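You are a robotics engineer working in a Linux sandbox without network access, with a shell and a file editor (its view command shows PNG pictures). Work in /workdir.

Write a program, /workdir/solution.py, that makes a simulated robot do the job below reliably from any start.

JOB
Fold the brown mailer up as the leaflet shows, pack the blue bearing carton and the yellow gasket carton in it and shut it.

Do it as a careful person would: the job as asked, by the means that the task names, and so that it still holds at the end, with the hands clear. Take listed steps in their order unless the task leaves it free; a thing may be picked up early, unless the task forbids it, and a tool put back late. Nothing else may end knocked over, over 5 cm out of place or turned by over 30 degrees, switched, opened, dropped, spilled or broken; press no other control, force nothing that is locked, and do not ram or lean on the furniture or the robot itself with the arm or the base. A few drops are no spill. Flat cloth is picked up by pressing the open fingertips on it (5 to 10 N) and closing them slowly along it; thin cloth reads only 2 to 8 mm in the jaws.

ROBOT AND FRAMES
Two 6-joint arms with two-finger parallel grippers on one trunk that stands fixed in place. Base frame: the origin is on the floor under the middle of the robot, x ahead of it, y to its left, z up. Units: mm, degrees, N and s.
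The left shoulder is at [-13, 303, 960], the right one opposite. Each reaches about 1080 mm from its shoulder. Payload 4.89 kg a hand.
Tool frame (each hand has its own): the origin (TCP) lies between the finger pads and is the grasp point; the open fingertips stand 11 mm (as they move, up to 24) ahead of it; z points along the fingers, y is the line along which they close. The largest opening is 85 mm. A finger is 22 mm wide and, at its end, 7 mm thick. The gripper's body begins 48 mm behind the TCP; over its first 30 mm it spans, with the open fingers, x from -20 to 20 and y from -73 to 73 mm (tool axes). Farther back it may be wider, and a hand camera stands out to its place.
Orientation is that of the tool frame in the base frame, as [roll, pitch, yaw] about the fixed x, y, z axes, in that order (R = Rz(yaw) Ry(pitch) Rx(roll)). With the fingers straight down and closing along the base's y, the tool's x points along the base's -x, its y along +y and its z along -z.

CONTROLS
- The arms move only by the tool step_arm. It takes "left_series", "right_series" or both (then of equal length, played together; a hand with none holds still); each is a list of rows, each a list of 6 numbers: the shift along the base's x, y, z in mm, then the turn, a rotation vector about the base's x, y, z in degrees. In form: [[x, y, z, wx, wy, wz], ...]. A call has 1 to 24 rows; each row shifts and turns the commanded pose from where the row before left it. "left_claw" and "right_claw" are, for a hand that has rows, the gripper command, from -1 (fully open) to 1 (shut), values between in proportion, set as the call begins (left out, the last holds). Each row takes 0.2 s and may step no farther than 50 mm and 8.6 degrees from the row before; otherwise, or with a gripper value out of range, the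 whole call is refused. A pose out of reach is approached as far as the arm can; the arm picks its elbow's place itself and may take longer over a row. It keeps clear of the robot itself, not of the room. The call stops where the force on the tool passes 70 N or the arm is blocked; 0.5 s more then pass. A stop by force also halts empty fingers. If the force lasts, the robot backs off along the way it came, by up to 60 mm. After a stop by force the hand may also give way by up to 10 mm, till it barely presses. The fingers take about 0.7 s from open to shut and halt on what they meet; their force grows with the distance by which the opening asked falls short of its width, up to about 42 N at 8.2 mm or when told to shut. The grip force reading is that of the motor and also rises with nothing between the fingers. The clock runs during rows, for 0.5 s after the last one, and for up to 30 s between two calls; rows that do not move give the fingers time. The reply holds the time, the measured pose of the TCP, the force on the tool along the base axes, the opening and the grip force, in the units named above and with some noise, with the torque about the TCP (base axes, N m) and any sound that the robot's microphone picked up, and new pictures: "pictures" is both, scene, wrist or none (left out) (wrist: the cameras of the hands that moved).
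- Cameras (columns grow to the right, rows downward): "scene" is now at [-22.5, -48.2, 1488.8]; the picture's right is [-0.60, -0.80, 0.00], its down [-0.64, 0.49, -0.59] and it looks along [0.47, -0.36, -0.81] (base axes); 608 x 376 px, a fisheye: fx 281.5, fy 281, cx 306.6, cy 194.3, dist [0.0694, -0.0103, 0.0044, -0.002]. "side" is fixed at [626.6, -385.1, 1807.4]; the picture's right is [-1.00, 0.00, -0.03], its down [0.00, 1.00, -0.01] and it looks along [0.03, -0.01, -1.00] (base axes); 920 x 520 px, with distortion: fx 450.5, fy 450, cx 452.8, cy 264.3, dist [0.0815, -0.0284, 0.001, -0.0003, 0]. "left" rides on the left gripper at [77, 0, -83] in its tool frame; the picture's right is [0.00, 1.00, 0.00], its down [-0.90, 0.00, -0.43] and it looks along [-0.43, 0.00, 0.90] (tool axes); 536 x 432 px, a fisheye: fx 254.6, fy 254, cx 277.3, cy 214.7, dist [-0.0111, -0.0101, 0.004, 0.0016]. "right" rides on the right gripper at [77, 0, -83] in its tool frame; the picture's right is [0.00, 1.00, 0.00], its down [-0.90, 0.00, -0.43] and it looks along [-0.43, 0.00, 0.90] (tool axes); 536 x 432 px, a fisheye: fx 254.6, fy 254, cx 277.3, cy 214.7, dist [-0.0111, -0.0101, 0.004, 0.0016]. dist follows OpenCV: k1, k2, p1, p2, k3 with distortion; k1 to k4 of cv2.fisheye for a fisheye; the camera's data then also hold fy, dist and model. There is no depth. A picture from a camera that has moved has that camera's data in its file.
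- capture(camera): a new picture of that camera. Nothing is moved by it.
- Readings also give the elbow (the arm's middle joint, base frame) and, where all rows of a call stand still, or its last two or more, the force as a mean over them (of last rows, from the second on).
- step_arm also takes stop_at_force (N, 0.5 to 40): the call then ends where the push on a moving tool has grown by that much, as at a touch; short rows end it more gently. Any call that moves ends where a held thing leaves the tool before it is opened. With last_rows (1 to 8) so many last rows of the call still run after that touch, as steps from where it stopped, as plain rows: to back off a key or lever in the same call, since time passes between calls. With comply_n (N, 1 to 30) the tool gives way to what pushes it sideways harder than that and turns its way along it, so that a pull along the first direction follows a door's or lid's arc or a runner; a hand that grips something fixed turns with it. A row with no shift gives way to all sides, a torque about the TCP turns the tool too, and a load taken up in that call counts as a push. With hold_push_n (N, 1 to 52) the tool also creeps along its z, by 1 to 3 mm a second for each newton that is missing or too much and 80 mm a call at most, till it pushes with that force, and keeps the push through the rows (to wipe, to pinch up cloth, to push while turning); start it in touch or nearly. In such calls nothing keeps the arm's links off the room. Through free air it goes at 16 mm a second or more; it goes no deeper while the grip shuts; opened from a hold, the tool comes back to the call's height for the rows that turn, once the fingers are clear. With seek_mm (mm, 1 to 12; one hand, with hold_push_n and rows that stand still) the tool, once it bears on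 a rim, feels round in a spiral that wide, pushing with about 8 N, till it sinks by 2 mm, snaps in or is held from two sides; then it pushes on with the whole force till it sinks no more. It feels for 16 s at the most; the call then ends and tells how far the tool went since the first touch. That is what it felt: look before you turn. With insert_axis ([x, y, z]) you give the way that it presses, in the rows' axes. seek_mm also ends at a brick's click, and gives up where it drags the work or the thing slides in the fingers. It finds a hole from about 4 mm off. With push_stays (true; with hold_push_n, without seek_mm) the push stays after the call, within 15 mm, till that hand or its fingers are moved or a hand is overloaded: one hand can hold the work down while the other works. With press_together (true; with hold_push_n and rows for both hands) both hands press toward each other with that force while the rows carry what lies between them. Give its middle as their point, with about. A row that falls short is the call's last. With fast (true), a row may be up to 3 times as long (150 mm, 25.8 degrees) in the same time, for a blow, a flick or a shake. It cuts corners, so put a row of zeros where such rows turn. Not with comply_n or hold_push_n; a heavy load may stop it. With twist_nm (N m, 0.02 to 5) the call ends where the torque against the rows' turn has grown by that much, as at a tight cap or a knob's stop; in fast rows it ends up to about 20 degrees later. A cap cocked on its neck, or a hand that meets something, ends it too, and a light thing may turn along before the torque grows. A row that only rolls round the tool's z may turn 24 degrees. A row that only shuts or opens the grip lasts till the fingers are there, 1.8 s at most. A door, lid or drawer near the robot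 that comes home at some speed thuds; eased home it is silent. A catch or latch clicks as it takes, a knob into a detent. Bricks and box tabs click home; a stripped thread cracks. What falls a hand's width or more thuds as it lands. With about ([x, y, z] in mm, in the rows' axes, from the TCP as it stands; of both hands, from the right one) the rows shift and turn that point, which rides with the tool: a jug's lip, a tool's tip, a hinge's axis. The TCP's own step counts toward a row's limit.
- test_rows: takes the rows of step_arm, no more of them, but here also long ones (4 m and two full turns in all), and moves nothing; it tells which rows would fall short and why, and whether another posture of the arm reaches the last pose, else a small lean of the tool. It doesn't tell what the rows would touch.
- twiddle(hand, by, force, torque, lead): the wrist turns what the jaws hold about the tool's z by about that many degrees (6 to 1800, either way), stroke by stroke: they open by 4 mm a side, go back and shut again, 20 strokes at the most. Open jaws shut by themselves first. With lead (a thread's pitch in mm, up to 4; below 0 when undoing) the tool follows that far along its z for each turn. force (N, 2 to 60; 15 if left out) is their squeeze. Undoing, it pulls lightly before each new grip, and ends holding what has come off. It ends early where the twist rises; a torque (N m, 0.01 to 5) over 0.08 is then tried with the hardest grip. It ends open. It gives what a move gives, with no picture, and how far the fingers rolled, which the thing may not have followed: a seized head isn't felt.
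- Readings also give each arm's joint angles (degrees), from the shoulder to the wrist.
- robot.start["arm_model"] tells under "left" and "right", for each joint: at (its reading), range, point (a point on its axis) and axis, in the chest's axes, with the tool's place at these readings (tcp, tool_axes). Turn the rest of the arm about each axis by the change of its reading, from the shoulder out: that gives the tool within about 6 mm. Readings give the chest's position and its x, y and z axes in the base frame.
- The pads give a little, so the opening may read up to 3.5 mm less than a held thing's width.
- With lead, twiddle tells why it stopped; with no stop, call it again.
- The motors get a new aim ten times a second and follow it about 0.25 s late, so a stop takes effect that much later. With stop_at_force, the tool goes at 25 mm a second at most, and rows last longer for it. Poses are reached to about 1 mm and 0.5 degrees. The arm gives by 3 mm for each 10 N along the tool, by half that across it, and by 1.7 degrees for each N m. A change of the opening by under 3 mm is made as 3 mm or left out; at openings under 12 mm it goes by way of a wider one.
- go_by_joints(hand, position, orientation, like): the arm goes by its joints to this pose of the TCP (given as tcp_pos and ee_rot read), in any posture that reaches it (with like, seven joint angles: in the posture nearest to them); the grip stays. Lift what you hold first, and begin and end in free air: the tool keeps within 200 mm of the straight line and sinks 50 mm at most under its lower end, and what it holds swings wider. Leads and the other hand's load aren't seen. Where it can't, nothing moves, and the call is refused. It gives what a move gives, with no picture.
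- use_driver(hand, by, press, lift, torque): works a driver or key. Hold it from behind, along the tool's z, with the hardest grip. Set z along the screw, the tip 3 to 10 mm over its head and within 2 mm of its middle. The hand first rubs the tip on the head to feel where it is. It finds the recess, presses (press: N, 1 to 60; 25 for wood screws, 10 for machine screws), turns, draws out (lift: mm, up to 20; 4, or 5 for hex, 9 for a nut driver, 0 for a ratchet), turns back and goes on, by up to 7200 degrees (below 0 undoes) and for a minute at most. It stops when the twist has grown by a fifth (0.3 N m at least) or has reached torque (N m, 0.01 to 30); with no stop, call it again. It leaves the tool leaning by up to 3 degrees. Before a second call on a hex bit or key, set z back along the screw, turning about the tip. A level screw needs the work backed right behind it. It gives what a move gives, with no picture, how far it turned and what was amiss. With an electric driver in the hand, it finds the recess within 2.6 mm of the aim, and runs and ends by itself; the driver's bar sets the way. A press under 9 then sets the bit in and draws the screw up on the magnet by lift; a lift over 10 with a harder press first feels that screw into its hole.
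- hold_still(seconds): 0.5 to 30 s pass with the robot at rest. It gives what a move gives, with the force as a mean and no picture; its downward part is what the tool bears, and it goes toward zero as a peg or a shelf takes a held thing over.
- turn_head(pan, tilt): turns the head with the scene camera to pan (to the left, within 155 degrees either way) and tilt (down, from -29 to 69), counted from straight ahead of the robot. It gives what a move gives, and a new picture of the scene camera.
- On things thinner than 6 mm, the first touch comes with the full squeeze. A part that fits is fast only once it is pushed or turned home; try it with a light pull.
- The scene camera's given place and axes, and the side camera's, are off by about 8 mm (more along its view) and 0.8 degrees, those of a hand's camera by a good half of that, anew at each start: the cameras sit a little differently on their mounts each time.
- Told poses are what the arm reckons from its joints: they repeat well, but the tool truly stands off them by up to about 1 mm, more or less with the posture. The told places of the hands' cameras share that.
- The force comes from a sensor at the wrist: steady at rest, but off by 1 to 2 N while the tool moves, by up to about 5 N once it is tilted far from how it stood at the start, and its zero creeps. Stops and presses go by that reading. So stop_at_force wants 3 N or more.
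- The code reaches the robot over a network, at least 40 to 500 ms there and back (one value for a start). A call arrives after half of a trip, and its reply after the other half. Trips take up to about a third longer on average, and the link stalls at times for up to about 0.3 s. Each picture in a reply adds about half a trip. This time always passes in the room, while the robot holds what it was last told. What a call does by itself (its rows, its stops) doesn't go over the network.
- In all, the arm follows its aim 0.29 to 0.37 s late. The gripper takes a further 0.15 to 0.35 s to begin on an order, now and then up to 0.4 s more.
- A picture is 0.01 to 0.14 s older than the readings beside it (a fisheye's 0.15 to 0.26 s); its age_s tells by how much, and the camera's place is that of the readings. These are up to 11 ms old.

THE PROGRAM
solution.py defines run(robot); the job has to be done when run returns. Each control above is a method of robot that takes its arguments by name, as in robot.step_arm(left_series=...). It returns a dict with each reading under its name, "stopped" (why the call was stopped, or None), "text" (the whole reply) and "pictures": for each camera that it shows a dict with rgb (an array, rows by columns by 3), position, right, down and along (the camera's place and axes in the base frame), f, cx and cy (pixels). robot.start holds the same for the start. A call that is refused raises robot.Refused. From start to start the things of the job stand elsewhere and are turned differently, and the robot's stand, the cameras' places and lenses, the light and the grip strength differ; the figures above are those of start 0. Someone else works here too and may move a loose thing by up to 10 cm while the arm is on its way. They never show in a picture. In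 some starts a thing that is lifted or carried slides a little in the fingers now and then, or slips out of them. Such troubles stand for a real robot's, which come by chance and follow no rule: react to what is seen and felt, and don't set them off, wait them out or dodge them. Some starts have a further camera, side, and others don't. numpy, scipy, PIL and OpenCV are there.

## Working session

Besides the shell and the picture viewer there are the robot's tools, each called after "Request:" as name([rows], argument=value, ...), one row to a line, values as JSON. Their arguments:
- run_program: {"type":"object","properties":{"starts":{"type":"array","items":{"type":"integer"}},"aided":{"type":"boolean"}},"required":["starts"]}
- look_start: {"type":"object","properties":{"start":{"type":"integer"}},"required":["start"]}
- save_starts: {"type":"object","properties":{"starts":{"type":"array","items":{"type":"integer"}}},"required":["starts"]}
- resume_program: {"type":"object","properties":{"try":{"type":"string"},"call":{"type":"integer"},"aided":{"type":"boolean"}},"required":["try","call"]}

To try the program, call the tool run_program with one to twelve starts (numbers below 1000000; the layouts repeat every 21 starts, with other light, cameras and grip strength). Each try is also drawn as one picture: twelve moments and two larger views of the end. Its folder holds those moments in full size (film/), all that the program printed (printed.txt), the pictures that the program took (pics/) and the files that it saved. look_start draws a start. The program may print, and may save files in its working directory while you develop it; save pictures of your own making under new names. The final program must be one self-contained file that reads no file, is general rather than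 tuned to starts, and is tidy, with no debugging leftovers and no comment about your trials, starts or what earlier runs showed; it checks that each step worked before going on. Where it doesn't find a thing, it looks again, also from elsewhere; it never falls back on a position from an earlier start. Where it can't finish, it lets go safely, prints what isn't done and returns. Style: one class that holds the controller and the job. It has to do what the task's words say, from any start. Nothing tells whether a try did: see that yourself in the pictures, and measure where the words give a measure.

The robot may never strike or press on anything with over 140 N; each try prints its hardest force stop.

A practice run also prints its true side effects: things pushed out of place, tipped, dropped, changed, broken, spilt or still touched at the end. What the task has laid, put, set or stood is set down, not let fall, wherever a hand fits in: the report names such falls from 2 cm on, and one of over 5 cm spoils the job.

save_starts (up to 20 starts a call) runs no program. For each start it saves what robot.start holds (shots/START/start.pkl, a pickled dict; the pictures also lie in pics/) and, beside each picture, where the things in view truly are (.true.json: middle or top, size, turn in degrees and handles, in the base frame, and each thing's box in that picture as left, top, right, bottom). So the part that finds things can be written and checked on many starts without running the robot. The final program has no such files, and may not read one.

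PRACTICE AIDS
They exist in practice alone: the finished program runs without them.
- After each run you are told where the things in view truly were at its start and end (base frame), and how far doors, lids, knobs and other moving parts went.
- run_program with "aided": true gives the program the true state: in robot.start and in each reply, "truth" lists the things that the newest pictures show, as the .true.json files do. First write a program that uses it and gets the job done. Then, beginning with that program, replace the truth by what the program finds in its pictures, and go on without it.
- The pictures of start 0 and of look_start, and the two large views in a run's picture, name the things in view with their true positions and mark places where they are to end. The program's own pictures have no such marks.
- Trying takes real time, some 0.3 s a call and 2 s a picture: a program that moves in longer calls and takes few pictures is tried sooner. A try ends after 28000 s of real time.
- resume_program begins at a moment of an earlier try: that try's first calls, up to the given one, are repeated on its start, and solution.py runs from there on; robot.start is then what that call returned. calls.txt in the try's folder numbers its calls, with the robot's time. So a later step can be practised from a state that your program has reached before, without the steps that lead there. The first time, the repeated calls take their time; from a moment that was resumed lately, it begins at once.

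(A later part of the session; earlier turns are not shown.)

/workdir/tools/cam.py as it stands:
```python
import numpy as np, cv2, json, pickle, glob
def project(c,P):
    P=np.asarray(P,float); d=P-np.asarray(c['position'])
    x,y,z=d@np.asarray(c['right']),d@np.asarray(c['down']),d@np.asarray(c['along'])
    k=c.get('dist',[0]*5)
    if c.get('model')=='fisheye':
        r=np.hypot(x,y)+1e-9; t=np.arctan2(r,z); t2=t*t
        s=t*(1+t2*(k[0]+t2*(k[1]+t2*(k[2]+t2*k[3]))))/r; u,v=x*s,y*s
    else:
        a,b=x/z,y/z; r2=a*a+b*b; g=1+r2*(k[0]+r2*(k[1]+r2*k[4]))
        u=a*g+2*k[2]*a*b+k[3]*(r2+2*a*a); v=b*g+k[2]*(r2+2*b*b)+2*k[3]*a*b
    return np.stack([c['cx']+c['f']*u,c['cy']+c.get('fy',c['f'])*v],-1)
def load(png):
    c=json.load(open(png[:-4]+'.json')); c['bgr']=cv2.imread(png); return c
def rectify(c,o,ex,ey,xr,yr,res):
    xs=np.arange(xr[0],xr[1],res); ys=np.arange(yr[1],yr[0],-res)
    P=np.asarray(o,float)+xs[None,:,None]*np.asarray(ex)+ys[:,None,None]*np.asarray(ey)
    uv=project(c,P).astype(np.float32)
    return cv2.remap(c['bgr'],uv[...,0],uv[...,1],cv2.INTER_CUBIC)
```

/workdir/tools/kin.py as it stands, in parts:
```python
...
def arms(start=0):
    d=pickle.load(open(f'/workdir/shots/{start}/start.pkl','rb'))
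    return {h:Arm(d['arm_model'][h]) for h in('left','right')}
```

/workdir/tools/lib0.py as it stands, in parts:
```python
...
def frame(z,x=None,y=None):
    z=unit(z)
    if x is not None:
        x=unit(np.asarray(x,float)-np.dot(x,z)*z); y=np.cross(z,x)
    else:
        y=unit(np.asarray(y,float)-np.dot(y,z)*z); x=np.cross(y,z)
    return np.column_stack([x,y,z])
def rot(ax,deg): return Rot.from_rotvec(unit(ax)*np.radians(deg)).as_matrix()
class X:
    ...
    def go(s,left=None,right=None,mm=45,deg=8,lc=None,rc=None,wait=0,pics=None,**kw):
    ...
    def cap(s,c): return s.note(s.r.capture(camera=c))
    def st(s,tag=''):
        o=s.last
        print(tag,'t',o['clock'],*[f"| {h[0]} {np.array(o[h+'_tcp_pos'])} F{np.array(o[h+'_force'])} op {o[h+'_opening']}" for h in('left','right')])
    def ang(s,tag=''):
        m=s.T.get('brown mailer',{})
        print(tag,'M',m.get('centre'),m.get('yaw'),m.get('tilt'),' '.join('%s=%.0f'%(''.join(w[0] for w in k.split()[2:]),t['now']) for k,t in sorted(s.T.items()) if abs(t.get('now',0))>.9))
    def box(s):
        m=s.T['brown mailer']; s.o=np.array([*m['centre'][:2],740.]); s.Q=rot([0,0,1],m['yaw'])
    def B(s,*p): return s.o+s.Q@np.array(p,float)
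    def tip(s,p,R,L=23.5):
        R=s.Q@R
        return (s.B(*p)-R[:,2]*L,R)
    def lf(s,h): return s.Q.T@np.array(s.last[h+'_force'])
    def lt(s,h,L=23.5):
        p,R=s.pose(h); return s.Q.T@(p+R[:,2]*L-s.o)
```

Request:
resume_program(try="runs/004_start4", call=21, aided=true)

```text
start 4: the program ran to its end; ended at 162 s after 39 calls; force stops 0; side effects: spares box front is still touched; picture: runs/012_start4/film.png
truly, at the start (base frame, mm): brown mailer middle [789.0, -264.0, 741.0], turned -86.0 degrees; blue bearing carton middle [809.0, 65.0, 749.0], turned 123.0 degrees; brown mailer inside top [793.0, -263.0, 743.0], turned -86.0 degrees; yellow gasket carton middle [760.0, -614.0, 750.0], turned 70.0 degrees; brown mailer left inner wall middle [777.0, -70.0, 741.0], turned to 0.0 degrees (shut 90.0, open 0.0); brown mailer left front ear middle [695.0, -154.0, 741.0], turned to -0.0 degrees (shut 90.0, open 0.0); brown mailer left wall top middle [779.0, -104.0, 741.0], turned to 0.0 degrees (shut 90.0, open 0.0); brown mailer left outer wall middle [781.0, -139.0, 741.0], turned to -0.0 degrees (shut 90.0, open 0.0); brown mailer right front ear middle [710.0, -384.0, 741.0], turned to -0.0 degrees (shut 90.0, open 0.0); brown mailer front wall middle [701.0, -269.0, 741.0], turned to 0.0 degrees (shut 90.0, open 0.0); brown mailer left back ear middle [868.0, -143.0, 741.0], turned to 0.0 degrees (shut 90.0, open 0.0); brown mailer right inner wall middle [801.0, -457.0, 741.0], turned to 0.0 degrees (shut 90.0, open 0.0); brown mailer right wall top middle [799.0, -423.0, 741.0], turned to 0.0 degrees (shut 90.0, open 0.0); brown mailer right outer wall middle [797.0, -388.0, 741.0], turned to -0.0 degrees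 (shut 90.0, open 0.0)
truly, at the end (base frame, mm): brown mailer middle [803.0, -210.0, 742.0], turned -90.0 degrees; blue bearing carton middle [809.0, 65.0, 749.0], turned 123.0 degrees; brown mailer inside top [807.0, -210.0, 743.0], turned -90.0 degrees; yellow gasket carton middle [760.0, -614.0, 750.0], turned 70.0 degrees; brown mailer front wall middle [734.0, -210.0, 770.0], turned to 65.9 degrees (shut 90.0, open 0.0); brown mailer left front ear middle [735.0, -95.0, 769.0], turned to 0.0 degrees (shut 90.0, open 0.0); brown mailer left outer wall middle [804.0, -85.0, 742.0], turned to -0.0 degrees (shut 90.0, open 0.0); brown mailer right front ear middle [734.0, -325.0, 769.0], turned to 0.0 degrees (shut 90.0, open 0.0); brown mailer left wall top middle [804.0, -51.0, 742.0], turned to 0.0 degrees (shut 90.0, open 0.0); brown mailer right outer wall middle [803.0, -335.0, 742.0], turned to 0.0 degrees (shut 90.0, open 0.0); brown mailer back wall middle [892.0, -211.0, 742.0], turned to 0.0 degrees (shut 90.0, open 0.0); brown mailer left inner wall middle [804.0, -16.0, 742.0], turned to 0.0 degrees (shut 90.0, open 0.0); brown mailer left back ear middle [891.0, -96.0, 742.0], turned to 0.5 degrees (shut 90.0, open 0.0); brown mailer right wall top middle [803.0, -370.0, 742.0], turned to 0.0 degrees (shut 90.0, open 0.0); brown mailer right back ear middle [889.0, -326.0, 742.0], turned to 0.0 degrees (shut 90.0, open 0.0); brown mailer right inner wall middle [802.0, -405.0, 742.0], turned to 0.0 degrees (shut 90.0, open 0.0)
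truly, parts that move: brown mailer left inner wall turns from 90 (shut) to 0 (open) degrees: 0 at the start, 0 to 0 on the way, 0 at the end; brown mailer left front ear turns from 90 (shut) to 0 (open) degrees: -0 at the start, -0 to -0 on the way, 0 at the end; brown mailer left wall top turns from 90 (shut) to 0 (open) degrees: 0 at the start, 0 to 0 on the way, 0 at the end; brown mailer left outer wall turns from 90 (shut) to 0 (open) degrees: -0 at the start, -0 to 0.5 on the way, -0 at the end; brown mailer right front ear turns from 90 (shut) to 0 (open) degrees: -0 at the start, -0 to -0 on the way, 0 at the end; brown mailer front wall turns from 90 (shut) to 0 (open) degrees: 0 at the start, 0 to 124.4 on the way, 65.9 at the end; brown mailer left back ear turns from 90 (shut) to 0 (open) degrees: 0 at the start, 0 to 0.5 on the way, 0.5 at the end; brown mailer right inner wall turns from 90 (shut) to 0 (open) degrees: 0 at the start, 0 to 0 on the way, 0 at the end
held [0.  2.  4.5] M -0.25 M [728.0, -214.0, 741.0] -90.0 0 fw=94
  2 [0.  2.  4.5] M -0.28 M [728.0, -214.0, 741.0] -90.0 0 fw=94
  4 [0.5 2.  4.4] M -0.19 M [728.0, -214.0, 741.0] -90.0 0 fw=94
  8 [0.6 1.9 4.2] M -0.16 M [728.0, -214.0, 741.0] -90.0 0 fw=94
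  16 [0.1 1.7 4.3] M -0.26 M [728.0, -214.0, 741.0] -90.0 0 fw=94
   free [ 0.8 -0.8 -3.1] M -0.26 M [753.0, -215.0, 742.0] -91.0 0 fw=49
held [0.4 1.5 2.6] M -0.10 M [754.0, -214.0, 741.0] -90.0 0 fw=94
   free [ 0.7 -0.2 -2.2] M -0.18 M [780.0, -213.0, 742.0] -92.0 0 fw=48
held [0.5 0.7 3. ] M -0.35 M [781.0, -210.0, 742.0] -90.0 0 fw=124
10 [0.  0.9 2.8] M -0.40 M [781.0, -210.0, 742.0] -90.0 0 fw=124
   free [ 0.3 -0.5 -1.4] M -0.05 M [803.0, -210.0, 742.0] -90.0 0 fw=66
```

```bash
cd /workdir; cat > tmp/e.py <<'E'
def run(robot):
    x=X(robot); x.cap('side'); x.box()
    x.go(rc=.4,wait=3); p,R=x.cmd['right']; x.go(right=(p-70*R[:,2],R))
    x.cap('side'); x.box()
    RR=frame([-.26,0,-.97],x=[0,-1,0]); RH=frame([.5,0,-.87],x=[-1,0,0])
    x.go(right=x.tip((60,-110,100),RR),left=x.tip((-60,30,120),RH),lc=1,rc=1)
    x.go(right=x.tip((60,-105,45),RR),left=x.tip((-60,30,16),RH))
    x.go(left=x.tip((-60,30,-5),RH),mm=5,stop_at_force=4)
    x.go(left=(x.cmd['left'][0]+[0,0,-12],None),wait=2); x.st('press')
    def W(a,r=48,side=1):
        t=np.radians(a); return x.tip((60,-56.5-r*np.cos(t)-side*(1.5*np.sin(t)+11),3+r*np.sin(t)-side*1.5*np.cos(t)),RR)
    def rep(t): print(t,x.lt('right'),x.lf('right'),end=''); x.ang()
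    x.go(right=[W(a) for a in range(90,151,10)],mm=10,wait=2,pics='wrist'); rep('150')
    x.go(right=[W(a) for a in range(160,176,5)],mm=10,wait=2,pics='wrist'); rep('175')
    x.go(right=[W(a) for a in range(170,89,-10)]+[x.tip((60,-90,48),RR)],mm=12,wait=2,pics='wrist'); rep('free')
    x.box()
    for a in (65,35,5):
        x.go(right=[x.tip((60,-90,85),RR),x.tip((60,-30,85),RR),x.tip((60,-30,48),RR)])
        x.go(right=[W(b,48,-1) for b in range(90,a-1,-5)],mm=12,wait=2,pics='wrist'); rep('back %d'%a)
        x.go(right=[W(b,48,-1) for b in range(a,91,10)]+[x.tip((60,-30,50),RR),x.tip((60,-30,85),RR)],mm=20,wait=1,pics='wrist'); rep('free')
    x.go(right=[x.tip((125,0,85),RR),x.tip((125,0,14),RR)])
    x.go(right=x.tip((125,0,-5),RR),mm=5,stop_at_force=4)
    x.go(right=(x.cmd['right'][0]+[0,0,-2],None),wait=2); rep('fr')
    for i in range(4):
        x.go(right=(x.cmd['right'][0]+x.Q@[8,0,0],None),mm=2); rep('slide')
    x.cap('right'); x.ang()
E
cat tools/lib0.py tmp/e.py > solution.py; tail -1 runs/012_start4/calls.txt
```

```text
60 161.9 s step_arm
```

Request:
resume_program(try="runs/011_start4", call=39, aided=true)

```text
start 4: the program ran to its end; ended at 163 s after 28 calls; force stops 0; side effects: spares box is still touched; spares box right side is still touched; spares box right roll is still touched; picture: runs/013_start4/film.png
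truly, at the start (base frame, mm): brown mailer middle [789.0, -264.0, 741.0], turned -86.0 degrees; blue bearing carton middle [809.0, 65.0, 749.0], turned 123.0 degrees; brown mailer inside top [793.0, -263.0, 743.0], turned -86.0 degrees; yellow gasket carton middle [760.0, -614.0, 750.0], turned 70.0 degrees; brown mailer left inner wall middle [777.0, -70.0, 741.0], turned to 0.0 degrees (shut 90.0, open 0.0); brown mailer left front ear middle [695.0, -154.0, 741.0], turned to -0.0 degrees (shut 90.0, open 0.0); brown mailer left wall top middle [779.0, -104.0, 741.0], turned to 0.0 degrees (shut 90.0, open 0.0); brown mailer left outer wall middle [781.0, -139.0, 741.0], turned to -0.0 degrees (shut 90.0, open 0.0); brown mailer right front ear middle [710.0, -384.0, 741.0], turned to -0.0 degrees (shut 90.0, open 0.0); brown mailer front wall middle [701.0, -269.0, 741.0], turned to 0.0 degrees (shut 90.0, open 0.0); brown mailer left back ear middle [868.0, -143.0, 741.0], turned to 0.0 degrees (shut 90.0, open 0.0); brown mailer right inner wall middle [801.0, -457.0, 741.0], turned to 0.0 degrees (shut 90.0, open 0.0); brown mailer right wall top middle [799.0, -423.0, 741.0], turned to 0.0 degrees (shut 90.0, open 0.0); brown mailer right outer wall middle [797.0, -388.0, 741.0], turned to -0.0 degrees (shut 90.0, open 0.0)
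truly, at the end (base frame, mm): brown mailer middle [807.0, -216.0, 742.0], turned -92.0 degrees; blue bearing carton middle [809.0, 65.0, 749.0], turned 123.0 degrees; brown mailer inside top [811.0, -216.0, 743.0], turned -92.0 degrees; yellow gasket carton middle [760.0, -614.0, 750.0], turned 70.0 degrees; brown mailer right wall top middle [801.0, -375.0, 741.0], turned to 0.0 degrees (shut 90.0, open 0.0); brown mailer right inner wall middle [799.0, -410.0, 742.0], turned to 0.0 degrees (shut 90.0, open 0.0); brown mailer right outer wall middle [802.0, -341.0, 741.0], turned to -0.0 degrees (shut 90.0, open 0.0); brown mailer left outer wall middle [812.0, -91.0, 742.0], turned to 0.7 degrees (shut 90.0, open 0.0); brown mailer left back ear middle [898.0, -104.0, 742.0], turned to 0.1 degrees (shut 90.0, open 0.0); brown mailer right back ear middle [889.0, -334.0, 742.0], turned to 0.2 degrees (shut 90.0, open 0.0); brown mailer left wall top middle [814.0, -56.0, 742.0], turned to -0.0 degrees (shut 90.0, open 0.0); brown mailer back wall middle [895.0, -219.0, 741.0], turned to 0.0 degrees (shut 90.0, open 0.0); brown mailer right front ear middle [721.0, -327.0, 759.0], turned to -3.8 degrees (shut 90.0, open 0.0); brown mailer left front ear middle [731.0, -98.0, 759.0], turned to -3.8 degrees (shut 90.0, open 0.0); brown mailer left inner wall middle [815.0, -22.0, 743.0], turned to 0.0 degrees (shut 90.0, open 0.0); brown mailer front wall middle [726.0, -212.0, 761.0], turned to 38.5 degrees (shut 90.0, open 0.0)
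truly, parts that move: brown mailer left inner wall turns from 90 (shut) to 0 (open) degrees: 0 at the start, 0 to 0 on the way, 0 at the end; brown mailer left front ear turns from 90 (shut) to 0 (open) degrees: -0 at the start, -73.8 to -0 on the way, -3.8 at the end; brown mailer left wall top turns from 90 (shut) to 0 (open) degrees: 0 at the start, 0 to 0 on the way, -0 at the end; brown mailer left outer wall turns from 90 (shut) to 0 (open) degrees: -0 at the start, -0 to 0.7 on the way, 0.7 at the end; brown mailer right front ear turns from 90 (shut) to 0 (open) degrees: -0 at the start, -67.9 to -0 on the way, -3.8 at the end; brown mailer front wall turns from 90 (shut) to 0 (open) degrees: 0 at the start, 0 to 159.9 on the way, 38.5 at the end; brown mailer left back ear turns from 90 (shut) to 0 (open) degrees: 0 at the start, 0 to 0.1 on the way, 0.1 at the end; brown mailer right inner wall turns from 90 (shut) to 0 (open) degrees: 0 at the start, 0 to 0 on the way, 0 at the end
  STOP stopped in row 4 (left hand): the force on the tool changed by as much as was asked; the c
press t 113.1 | l [ 840.8 -143.   767.7] F[-5.4  2.8 17.9] op 0.0 | r [ 700.9 -276.5  807.6] F[ 0.4  0.2 -0.2] op 0.0
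150 [ 60.2 -27.3  32.3] [-1.  -2.7  9. ] M [811.0, -215.0, 741.0] -91.0 0 fw=142 lfe=-14 rfe=-14
175 [ 60.2 -19.1  18.9] [-1.4 -4.  20.8] M [812.0, -215.0, 741.0] -91.0 0 fw=160 lfe=-74 rfe=-68
free [ 59.9 -91.3  48.1] [-0.8  0.9 -0.8] M [812.0, -215.0, 741.0] -91.0 0 fw=86 lfe=-36 rfe=-34
back 65 [ 60.4 -61.1  51.6] [0.5 9.  7.5] M [811.0, -215.0, 744.0] -91.0 2 bw=2 fw=68 lfe=-36 rfe=-34
free [ 59.7 -30.4  84.6] [-0.6  0.2 -0.6] M [811.0, -215.0, 741.0] -91.0 0 fw=80 lfe=-35 rfe=-34
back 35 [ 59.1 -84.8  32.2] [-0.9  1.3  1.4] M [808.0, -215.0, 741.0] -92.0 0 fw=40 lfe=-4 rfe=-4
free [ 59.1 -30.6  84.8] [-0.3  0.2 -1. ] M [808.0, -215.0, 741.0] -92.0 0 fw=69 lfe=-14 rfe=-14
back 5 [ 59.1 -94.    9.8] [0.2 0.4 1.3] M [807.0, -214.0, 741.0] -92.0 0 fw=8
free [ 59.1 -30.6  85.4] [-0.9  0.6 -0.6] M [807.0, -214.0, 741.0] -92.0 0 fw=37 lfe=-4 rfe=-4
  STOP stopped in row 4 (right hand): the force on the tool changed by as much as was asked; the 
fr [124.5  -0.3   3.4] [-0.5 -0.3  4.8] M [807.0, -214.0, 741.0] -92.0 0 fw=38 lfe=-4 rfe=-4
slide [130.5   0.7   3.5] [-3.9  0.7  4.2] M [807.0, -215.0, 741.0] -92.0 0 fw=38 lfe=-4 rfe=-4
slide [138.5   0.7   3.8] [-3.9  1.6  4.4] M [807.0, -215.0, 742.0] -92.0 0 fw=38 lfe=-4 rfe=-4
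slide [146.7   1.2   3.6] [-3.7  0.5  4.8] M [807.0, -215.0, 742.0] -92.0 0 fw=38 lfe=-4 rfe=-4
slide [154.4   1.    3.2] [-5.2  0.9  4.7] M [807.0, -216.0, 742.0] -92.0 0 fw=38 lfe=-4 rfe=-4
 M [807.0, -216.0, 742.0] -92.0 0 fw=38 lfe=-4 rfe=-4
```

```bash
cd /workdir
cat > tmp/e.py <<'E'
def run(robot):
    x=X(robot); x.cap('side'); x.box(); Z=[0,0,1]
    D=frame([0,0,-1],x=[-1,0,0])
    x.go(left=([560,300,1000],D))
    def trial(p,R,turn,shift,depth,c=(0,70),deg=3,**kw):
        x.box()
        x.go(right=x.tip((*p,70),R,10.7)); x.go(right=x.tip((*p,10),R,10.7))
        x.go(right=x.tip((*p,3-depth),R,10.7),mm=6,wait=1); f=x.lf('right')
        P,Q=x.cmd['right']; C=x.B(*c,0); want=x.o+0
        W=[(C+rot(Z,turn*t)@(P-C)+np.array([*shift,0])*t,rot(Z,turn*t)@Q) for t in np.linspace(0,1,13)[1:]]
        x.go(right=W,**kw); f2=x.lf('right')
        x.go(right=(x.cmd['right'][0]+[0,0,70],None),pics='wrist')
        print(p,depth,'want',C+rot(Z,turn)@(x.o-C)+[*shift,0],round(np.degrees(np.arctan2(x.Q[1,0],x.Q[0,0]))+turn),f,f2,end=''); x.ang()
    Ry=frame([0,0,-1],x=[0,-1,0]); Rx=frame([0,0,-1],x=[1,0,0])
    trial((125,0),Rx,20,(0,0),2)
    trial((125,0),Rx,-20,(0,0),6)
    trial((160,0),Rx,20,(0,0),3)
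    trial((0,88),Ry,-20,(0,0),3)
    trial((0,0),Ry,0,(-30,50),2)
    trial((0,0),Ry,0,(30,-50),6)
    trial((125,0),Rx,0,(-30,50),3)
E
cat tools/lib0.py tmp/e.py > solution.py
```

```text
(no output)
```

Request:
run_program(starts=[17], aided=true)

```text
start 17: the program ran to its end; ended at 68 s after 37 calls; force stops 0; side effects: none; picture: runs/014_start17/film.png
truly, at the start (base frame, mm): brown mailer middle [734.0, -297.0, 741.0], turned -107.0 degrees; blue bearing carton middle [872.0, 94.0, 749.0], turned -140.0 degrees; brown mailer inside top [738.0, -298.0, 743.0], turned -107.0 degrees; yellow gasket carton middle [705.0, -637.0, 750.0], turned -29.0 degrees; brown mailer right front ear middle [617.0, -381.0, 741.0], turned to -0.0 degrees (shut 90.0, open 0.0); brown mailer right inner wall middle [676.0, -482.0, 741.0], turned to 0.0 degrees (shut 90.0, open 0.0); brown mailer right wall top middle [687.0, -449.0, 741.0], turned to 0.0 degrees (shut 90.0, open 0.0); brown mailer right outer wall middle [697.0, -416.0, 741.0], turned to -0.0 degrees (shut 90.0, open 0.0); brown mailer front wall middle [651.0, -271.0, 741.0], turned to 0.0 degrees (shut 90.0, open 0.0); brown mailer right back ear middle [783.0, -432.0, 741.0], turned to 0.0 degrees (shut 90.0, open 0.0); brown mailer left front ear middle [686.0, -161.0, 741.0], turned to -0.0 degrees (shut 90.0, open 0.0); brown mailer back wall middle [818.0, -323.0, 741.0], turned to -0.0 degrees (shut 90.0, open 0.0); brown mailer right lid wing middle [870.0, -450.0, 741.0], turned to 0.0 degrees (shut 90.0, open 0.0); brown mailer left inner wall middle [792.0, -112.0, 741.0], turned to 0.0 degrees (shut 90.0, open 0.0); brown mailer left wall top middle [782.0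, -144.0, 741.0], turned to 0.0 degrees (shut 90.0, open 0.0); brown mailer left outer wall middle [772.0, -178.0, 741.0], turned to -0.0 degrees (shut 90.0, open 0.0)
truly, at the end (base frame, mm): brown mailer middle [725.0, -278.0, 742.0], turned -97.0 degrees; blue bearing carton middle [872.0, 94.0, 749.0], turned -140.0 degrees; brown mailer inside top [729.0, -279.0, 743.0], turned -97.0 degrees; yellow gasket carton middle [705.0, -637.0, 750.0], turned -29.0 degrees; brown mailer right outer wall middle [709.0, -402.0, 742.0], turned to 0.0 degrees (shut 90.0, open 0.0); brown mailer right wall top middle [705.0, -437.0, 742.0], turned to 0.0 degrees (shut 90.0, open 0.0); brown mailer right inner wall middle [701.0, -471.0, 742.0], turned to -0.0 degrees (shut 90.0, open 0.0); brown mailer right front ear middle [625.0, -381.0, 742.0], turned to 0.0 degrees (shut 90.0, open 0.0); brown mailer right back ear middle [797.0, -403.0, 742.0], turned to 0.0 degrees (shut 90.0, open 0.0); brown mailer front wall middle [638.0, -267.0, 742.0], turned to 0.0 degrees (shut 90.0, open 0.0); brown mailer back wall middle [812.0, -289.0, 741.0], turned to -0.0 degrees (shut 90.0, open 0.0); brown mailer right lid wing middle [885.0, -404.0, 742.0], turned to 0.0 degrees (shut 90.0, open 0.0); brown mailer lid middle [898.0, -300.0, 741.0], turned to 0.0 degrees (shut 90.0, open 0.0); brown mailer left outer wall middle [741.0, -154.0, 742.0], turned to 0.0 degrees (shut 90.0, open 0.0); brown mailer left front ear middle [653.0, -153.0, 742.0], turned to 0.0 degrees (shut 90.0, open 0.0); brown mailer left back ear middle [825.0, -175.0, 742.0], turned to 0.0 degrees (shut 90.0, open 0.0)
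truly, parts that move: brown mailer right front ear turns from 90 (shut) to 0 (open) degrees: -0 at the start, -0 to -0 on the way, 0 at the end; brown mailer right inner wall turns from 90 (shut) to 0 (open) degrees: 0 at the start, 0 to 0 on the way, -0 at the end; brown mailer right wall top turns from 90 (shut) to 0 (open) degrees: 0 at the start, 0 to 0.1 on the way, 0 at the end; brown mailer right outer wall turns from 90 (shut) to 0 (open) degrees: -0 at the start, -0 to -0 on the way, 0 at the end; brown mailer front wall turns from 90 (shut) to 0 (open) degrees: 0 at the start, 0 to 0 on the way, 0 at the end; brown mailer right back ear turns from 90 (shut) to 0 (open) degrees: 0 at the start, 0 to 0 on the way, 0 at the end; brown mailer left front ear turns from 90 (shut) to 0 (open) degrees: -0 at the start, -0 to -0 on the way, 0 at the end; brown mailer back wall turns from 90 (shut) to 0 (open) degrees: -0 at the start, -0 to -0 on the way, -0 at the end
(125, 0) 2 want [ 731.  -321.1  740. ] -87 [ 0.1 -0.6  3.8] [-1.3 -1.5  4.9] M [733.0, -317.0, 742.0] -93.0 0 
  STOP stopped in row 2 (right hand): the held thing left the tool; the commanded pose is now the
(125, 0) 6 want [ 738.5 -293.3  740. ] -113 [-0.2 -3.  11.5] [2.3 2.1 9.8] M [738.0, -295.0, 742.0] -110.0 0 
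(160, 0) 3 want [ 733.8 -318.9  740. ] -90 [ 0.3 -1.6  8.8] [-1.6 -2.9  7.6] M [736.0, -317.0, 742.0] -95.0 0 
(0, 88) 3 want [ 742.3 -293.5  740. ] -115 [ 0.4 -2.1  6.8] [-1.5  1.4  5.8] M [736.0, -317.0, 742.0] -95.0 0 
(0, 0) 2 want [ 706. -267.  740.] -95 [ 0.4 -1.5  6.5] [2.1 1.8 5.5] M [712.0, -280.0, 742.0] -96.0 0 
  STOP stopped in row 2 (right hand): the held thing left the tool; the commanded pose is now the
(0, 0) 6 want [ 742. -330.  740.] -96 [ 0.3 -3.3 14.4] [-2.5 -4.7 12.2] M [743.0, -320.0, 742.0] -95.0 0 
(125, 0) 3 want [ 713. -270.  740.] -95 [-0.8 -0.5  5.3] [2.5 1.4 5.4] M [725.0, -278.0, 742.0] -97.0 0
```

```bash
cd /workdir && cat tools/lib0.py && cat tools/cam.py && cat tools/kin.py && ls runs shots | head -80
```

```text
import numpy as np, cv2, json, pickle, time
from scipy.spatial.transform import Rotation as Rot
np.set_printoptions(precision=1, suppress=True, linewidth=200)
def unit(v):
    v=np.asarray(v,float); return v/np.linalg.norm(v)
def frame(z,x=None,y=None):
    z=unit(z)
    if x is not None:
        x=unit(np.asarray(x,float)-np.dot(x,z)*z); y=np.cross(z,x)
    else:
        y=unit(np.asarray(y,float)-np.dot(y,z)*z); x=np.cross(y,z)
    return np.column_stack([x,y,z])
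def rot(ax,deg): return Rot.from_rotvec(unit(ax)*np.radians(deg)).as_matrix()
class X:
    def __init__(s,robot):
        s.r=robot; s.last=robot.start; s.cmd={}; s.T={}; s.n=0
        for h in('left','right'): s.cmd[h]=s.pose(h)
        s.note(robot.start)
    def note(s,o):
        if 'left_tcp_pos' in o: s.last=o
        t=o.get('truth')
        if t:
            if isinstance(t,dict): t=t.get('things',t)
            for k in t: s.T[k['name']]=k
        return o
    def pose(s,h):
        return np.array(s.last[h+'_tcp_pos'],float),Rot.from_euler('xyz',s.last[h+'_ee_rot'],degrees=True).as_matrix()
    def rows(s,h,way,mm,deg):
        p,R=s.cmd[h]; out=[]
        for q,Q in way:
            q=p if q is None else np.asarray(q,float); Q=R if Q is None else Q
            w=Rot.from_matrix(Q@R.T).as_rotvec(degrees=True)
            n=int(max(1,np.ceil(np.linalg.norm(q-p)/mm),np.ceil(np.linalg.norm(w)/deg)))
            out+=[list((q-p)/n)+list(w/n)]*n; p,R=q,Q
        return out,(p,R)
    def go(s,left=None,right=None,mm=45,deg=8,lc=None,rc=None,wait=0,pics=None,**kw):
        ser={};end={}
        for h,w,c in(('left',left,lc),('right',right,rc)):
            if w is None and c is not None: w=[(None,None)]
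            if w is not None:
                if isinstance(w,tuple): w=[w]
                ser[h],end[h]=s.rows(h,w,mm,deg)
        n=max(len(v) for v in ser.values())+wait
        for h in ser: ser[h]=ser[h]+[[0.]*6]*(n-len(ser[h]))
        for i in range(0,n,24):
            a={h+'_series':[[float(x) for x in r] for r in ser[h][i:i+24]] for h in ser}
            if lc is not None: a['left_claw']=lc
            if rc is not None: a['right_claw']=rc
            if pics and i+24>=n: a['pictures']=pics
            o=s.note(s.r.step_arm(**a,**kw))
            if o['stopped']:
                print('  STOP',o['stopped'][:90])
                for h in ser: s.cmd[h]=s.pose(h)
                return o
        for h in ser: s.cmd[h]=end[h]
        return o
    def cap(s,c): return s.note(s.r.capture(camera=c))
    def st(s,tag=''):
        o=s.last
        print(tag,'t',o['clock'],*[f"| {h[0]} {np.array(o[h+'_tcp_pos'])} F{np.array(o[h+'_force'])} op {o[h+'_opening']}" for h in('left','right')])
    def ang(s,tag=''):
        m=s.T.get('brown mailer',{})
        print(tag,'M',m.get('centre'),m.get('yaw'),m.get('tilt'),' '.join('%s=%.0f'%(''.join(w[0] for w in k.split()[2:]),t['now']) for k,t in sorted(s.T.items()) if abs(t.get('now',0))>.9))
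    def box(s):
        m=s.T['brown mailer']; s.o=np.array([*m['centre'][:2],740.]); s.Q=rot([0,0,1],m['yaw'])
    def B(s,*p): return s.o+s.Q@np.array(p,float)
    def tip(s,p,R,L=23.5):
        R=s.Q@R
        return (s.B(*p)-R[:,2]*L,R)
    def lf(s,h): return s.Q.T@np.array(s.last[h+'_force'])
    def lt(s,h,L=23.5):
        p,R=s.pose(h); return s.Q.T@(p+R[:,2]*L-s.o)
import numpy as np, cv2, json, pickle, glob
def project(c,P):
    P=np.asarray(P,float); d=P-np.asarray(c['position'])
    x,y,z=d@np.asarray(c['right']),d@np.asarray(c['down']),d@np.asarray(c['along'])
    k=c.get('dist',[0]*5)
    if c.get('model')=='fisheye':
        r=np.hypot(x,y)+1e-9; t=np.arctan2(r,z); t2=t*t
        s=t*(1+t2*(k[0]+t2*(k[1]+t2*(k[2]+t2*k[3]))))/r; u,v=x*s,y*s
    else:
        a,b=x/z,y/z; r2=a*a+b*b; g=1+r2*(k[0]+r2*(k[1]+r2*k[4]))
        u=a*g+2*k[2]*a*b+k[3]*(r2+2*a*a); v=b*g+k[2]*(r2+2*b*b)+2*k[3]*a*b
    return np.stack([c['cx']+c['f']*u,c['cy']+c.get('fy',c['f'])*v],-1)
def load(png):
    c=json.load(open(png[:-4]+'.json')); c['bgr']=cv2.imread(png); return c
def rectify(c,o,ex,ey,xr,yr,res):
    xs=np.arange(xr[0],xr[1],res); ys=np.arange(yr[1],yr[0],-res)
    P=np.asarray(o,float)+xs[None,:,None]*np.asarray(ex)+ys[:,None,None]*np.asarray(ey)
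    uv=project(c,P).astype(np.float32)
    return cv2.remap(c['bgr'],uv[...,0],uv[...,1],cv2.INTER_CUBIC)
import numpy as np, pickle
from scipy.spatial.transform import Rotation as Rot
class Arm:
    def __init__(s,m,chest=(0,0,960)):
        k=[0,1,3,4,5,6]
        s.at=np.array(m['at'])[k]; s.rng=np.array(m['range'])[k]; s.pt=np.array(m['point'])[k]+chest
        s.ax=np.array(m['axis'])[k]; s.ax/=np.linalg.norm(s.ax,axis=1)[:,None]
        s.tcp=np.array(m['tcp'])+chest; s.R=np.array(m['tool_axes']).T
    def fk(s,q):
        R=np.eye(3); t=np.zeros(3); P=[];A=[]
        for i in range(6):
            p=R@s.pt[i]+t; a=R@s.ax[i]; P.append(p); A.append(a)
            th=np.radians(q[i]-s.at[i]); K=np.array([[0,-a[2],a[1]],[a[2],0,-a[0]],[-a[1],a[0],0]])
            W=np.eye(3)+np.sin(th)*K+(1-np.cos(th))*K@K
            R=W@R; t=W@(t-p)+p
        return R@s.tcp+t,R@s.R,np.array(P),np.array(A)
    def ik(s,p,R,q,n=40):
        q=np.array(q,float)
        for _ in range(n):
            t,Q,P,A=s.fk(q)
            e=np.r_[p-t,300*Rot.from_matrix(R@Q.T).as_rotvec()]
            if np.linalg.norm(e)<.05: break
            J=np.vstack([np.cross(A,t-P).T,300*A.T])
            d=np.degrees(np.linalg.solve(J.T@J+25*np.eye(6),J.T@e)); q+=d*min(1,15/np.abs(d).max())
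        return q,np.linalg.norm(e)
def arms(start=0):
    d=pickle.load(open(f'/workdir/shots/{start}/start.pkl','rb'))
    return {h:Arm(d['arm_model'][h]) for h in('left','right')}
runs:
003_start0
004_start4
005_start9
006_start9
007_start9
008_start9
009_start9
010_start4
011_start4
012_start4
013_start4
014_start17

shots:
0
1
10
11
12
13
14
15
16
17
18
19
2
20
21
22
23
24
25
26
27
28
29
3
30
31
32
33
34
35
36
37
38
39
4
5
6
7
8
9
```

View /workdir/start0/pics/000_scene.png

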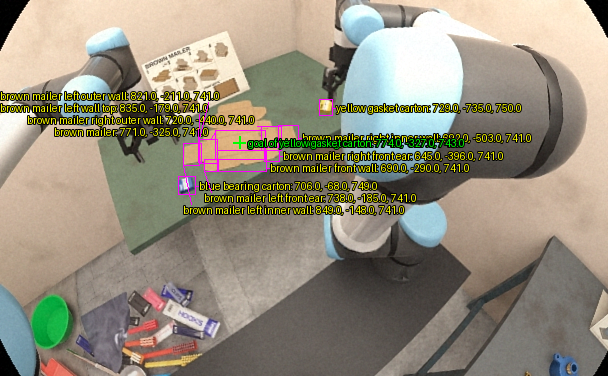

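View /workdir/start0/pics/000_side.png

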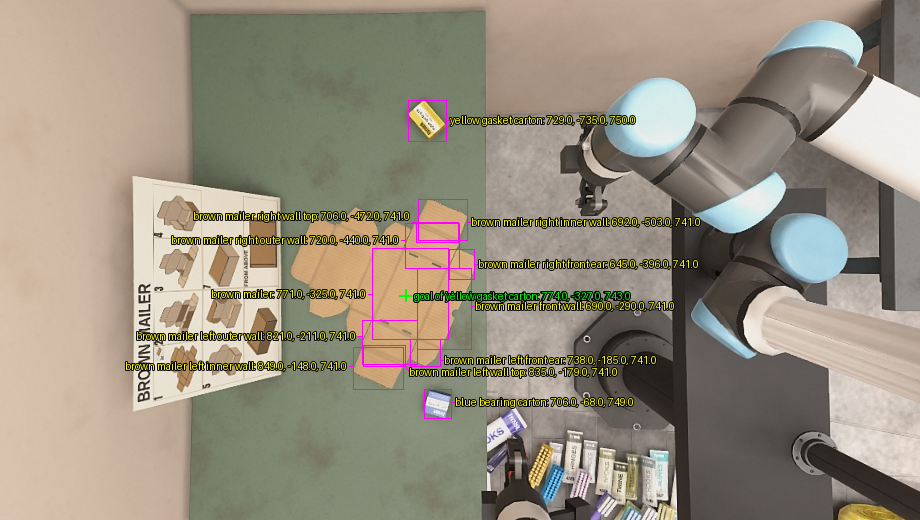

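```bash
cd /workdir
python3 -c "
import sys; sys.path.insert(0,'tools')
from kin import *
np.set_printoptions(precision=1,suppress=True,linewidth=200)
A=arms(0)
for h in A:
    a=A[h]; print(h,a.at,a.rng.tolist()); print(a.pt); print(a.ax); print(a.tcp)
"; tail -5 runs/004_start4/calls.txt | cut -c1-200; ls runs/004_start4; python3 - <<'E'
import json,glob
for s in range(21):
    f=glob.glob(f'/workdir/shots/{s}/pics/*scene.true.json')
    t=json.load(open(f[0]))
    if s==4: print(json.dumps(t)[:1500])
E
```

```text
left [31.8 25.  71.2 96.3 90.  31.8] [[-170.0, 170.0], [-95.0, 112.0], [2.0, 164.0], [-66.0, 273.0], [-170.0, 170.0], [-175.0, 175.0]]
[[  60.   420.   960. ]
 [ -12.7  302.7  960. ]
 [ 209.2  319.3 1345.1]
 [ 540.5  114.2 1302.3]
 [ 473.6    6.2 1302.3]
 [ 558.7  -46.5 1202.4]]
[[ 0.   0.  -1. ]
 [ 0.5  0.9  0. ]
 [ 0.5  0.9  0. ]
 [-0.5 -0.9  0. ]
 [ 0.9 -0.5  0. ]
 [-0.   0.   1. ]]
[ 558.7  -46.5 1060.3]
right [-37.2 -14.9 115.5 100.6  90.  -37.2] [[-170.0, 170.0], [-95.0, 112.0], [2.0, 164.0], [-66.0, 273.0], [-170.0, 170.0], [-175.0, 175.0]]
[[  60.  -420.   960. ]
 [ 143.5 -310.1  960. ]
 [ -22.9 -348.2 1370.7]
 [ 283.9 -581.4 1298.7]
 [ 360.7 -480.3 1298.7]
 [ 440.4 -540.8 1198.7]]
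[[ 0.   0.   1. ]
 [ 0.6  0.8  0. ]
 [ 0.6  0.8  0. ]
 [-0.6 -0.8  0. ]
 [-0.8  0.6 -0. ]
 [ 0.   0.  -1. ]]
[ 440.5 -540.8 1056.7]
17 37.6 s step_arm
18 39.6 s step_arm
19 40.1 s test_rows
20 40.5 s test_rows
21 40.8 s capture
calls.txt
film
film.png
pics
printed.txt
solution.py
{"time_s": 0.0, "things": [{"name": "brown mailer", "centre": [789.0, -264.0, 741.0], "size": [186.0, 113.0, 3.0], "yaw": -86.0, "tilt": 0, "foot_top_z": [740.0, 743.0], "box": [285, 187, 338, 216]}, {"name": "blue bearing carton", "centre": [809.0, 65.0, 749.0], "size": [52.0, 52.0, 18.0], "yaw": 123.0, "tilt": 0, "foot_top_z": [740.0, 758.0], "box": [218, 203, 237, 219]}, {"name": "brown mailer inside", "top": [793.0, -263.0, 743.0], "size": [142.0, 86.0], "yaw": -86.0}, {"name": "yellow gasket carton", "centre": [760.0, -614.0, 750.0], "size": [75.0, 50.0, 20.0], "yaw": 70.0, "tilt": 0, "foot_top_z": [740.0, 760.0], "box": [382, 182, 397, 193]}, {"name": "brown mailer left inner wall", "centre": [777.0, -70.0, 741.0], "handles": [[775.0, -47.0, 741.0]], "moves": "turns", "axis": [1.0, 0.06, 0.0], "pivot": [779.0, -101.0, 741.0], "now": 0.0, "shut_open": [90.0, 0.0], "box": [253, 201, 275, 223]}, {"name": "brown mailer left front ear", "centre": [695.0, -154.0, 741.0], "handles": [[698.0, -135.0, 741.0]], "moves": "turns", "axis": [1.0, 0.06, 0.0], "pivot": [695.0, -179.0, 741.0], "now": -0.0, "shut_open": [90.0, 0.0], "box": [282, 216, 299, 228]}, {"name": "brown mailer left wall top", "centre": [779.0, -104.0, 741.0], "moves": "turns", "axis": [1.0, 0.06, 0.0], "pivot": [779.0, -108.0, 741.0], "now": 0.0, "shut_open": [90.0, 0.0]}, {"name": "brown mailer left outer wall", "centre": [781.0, -139.0, 741.0], "moves": "turns", "axis": [1.0, 0.06, 0.0], "pivot": [783.0, -170.0
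```

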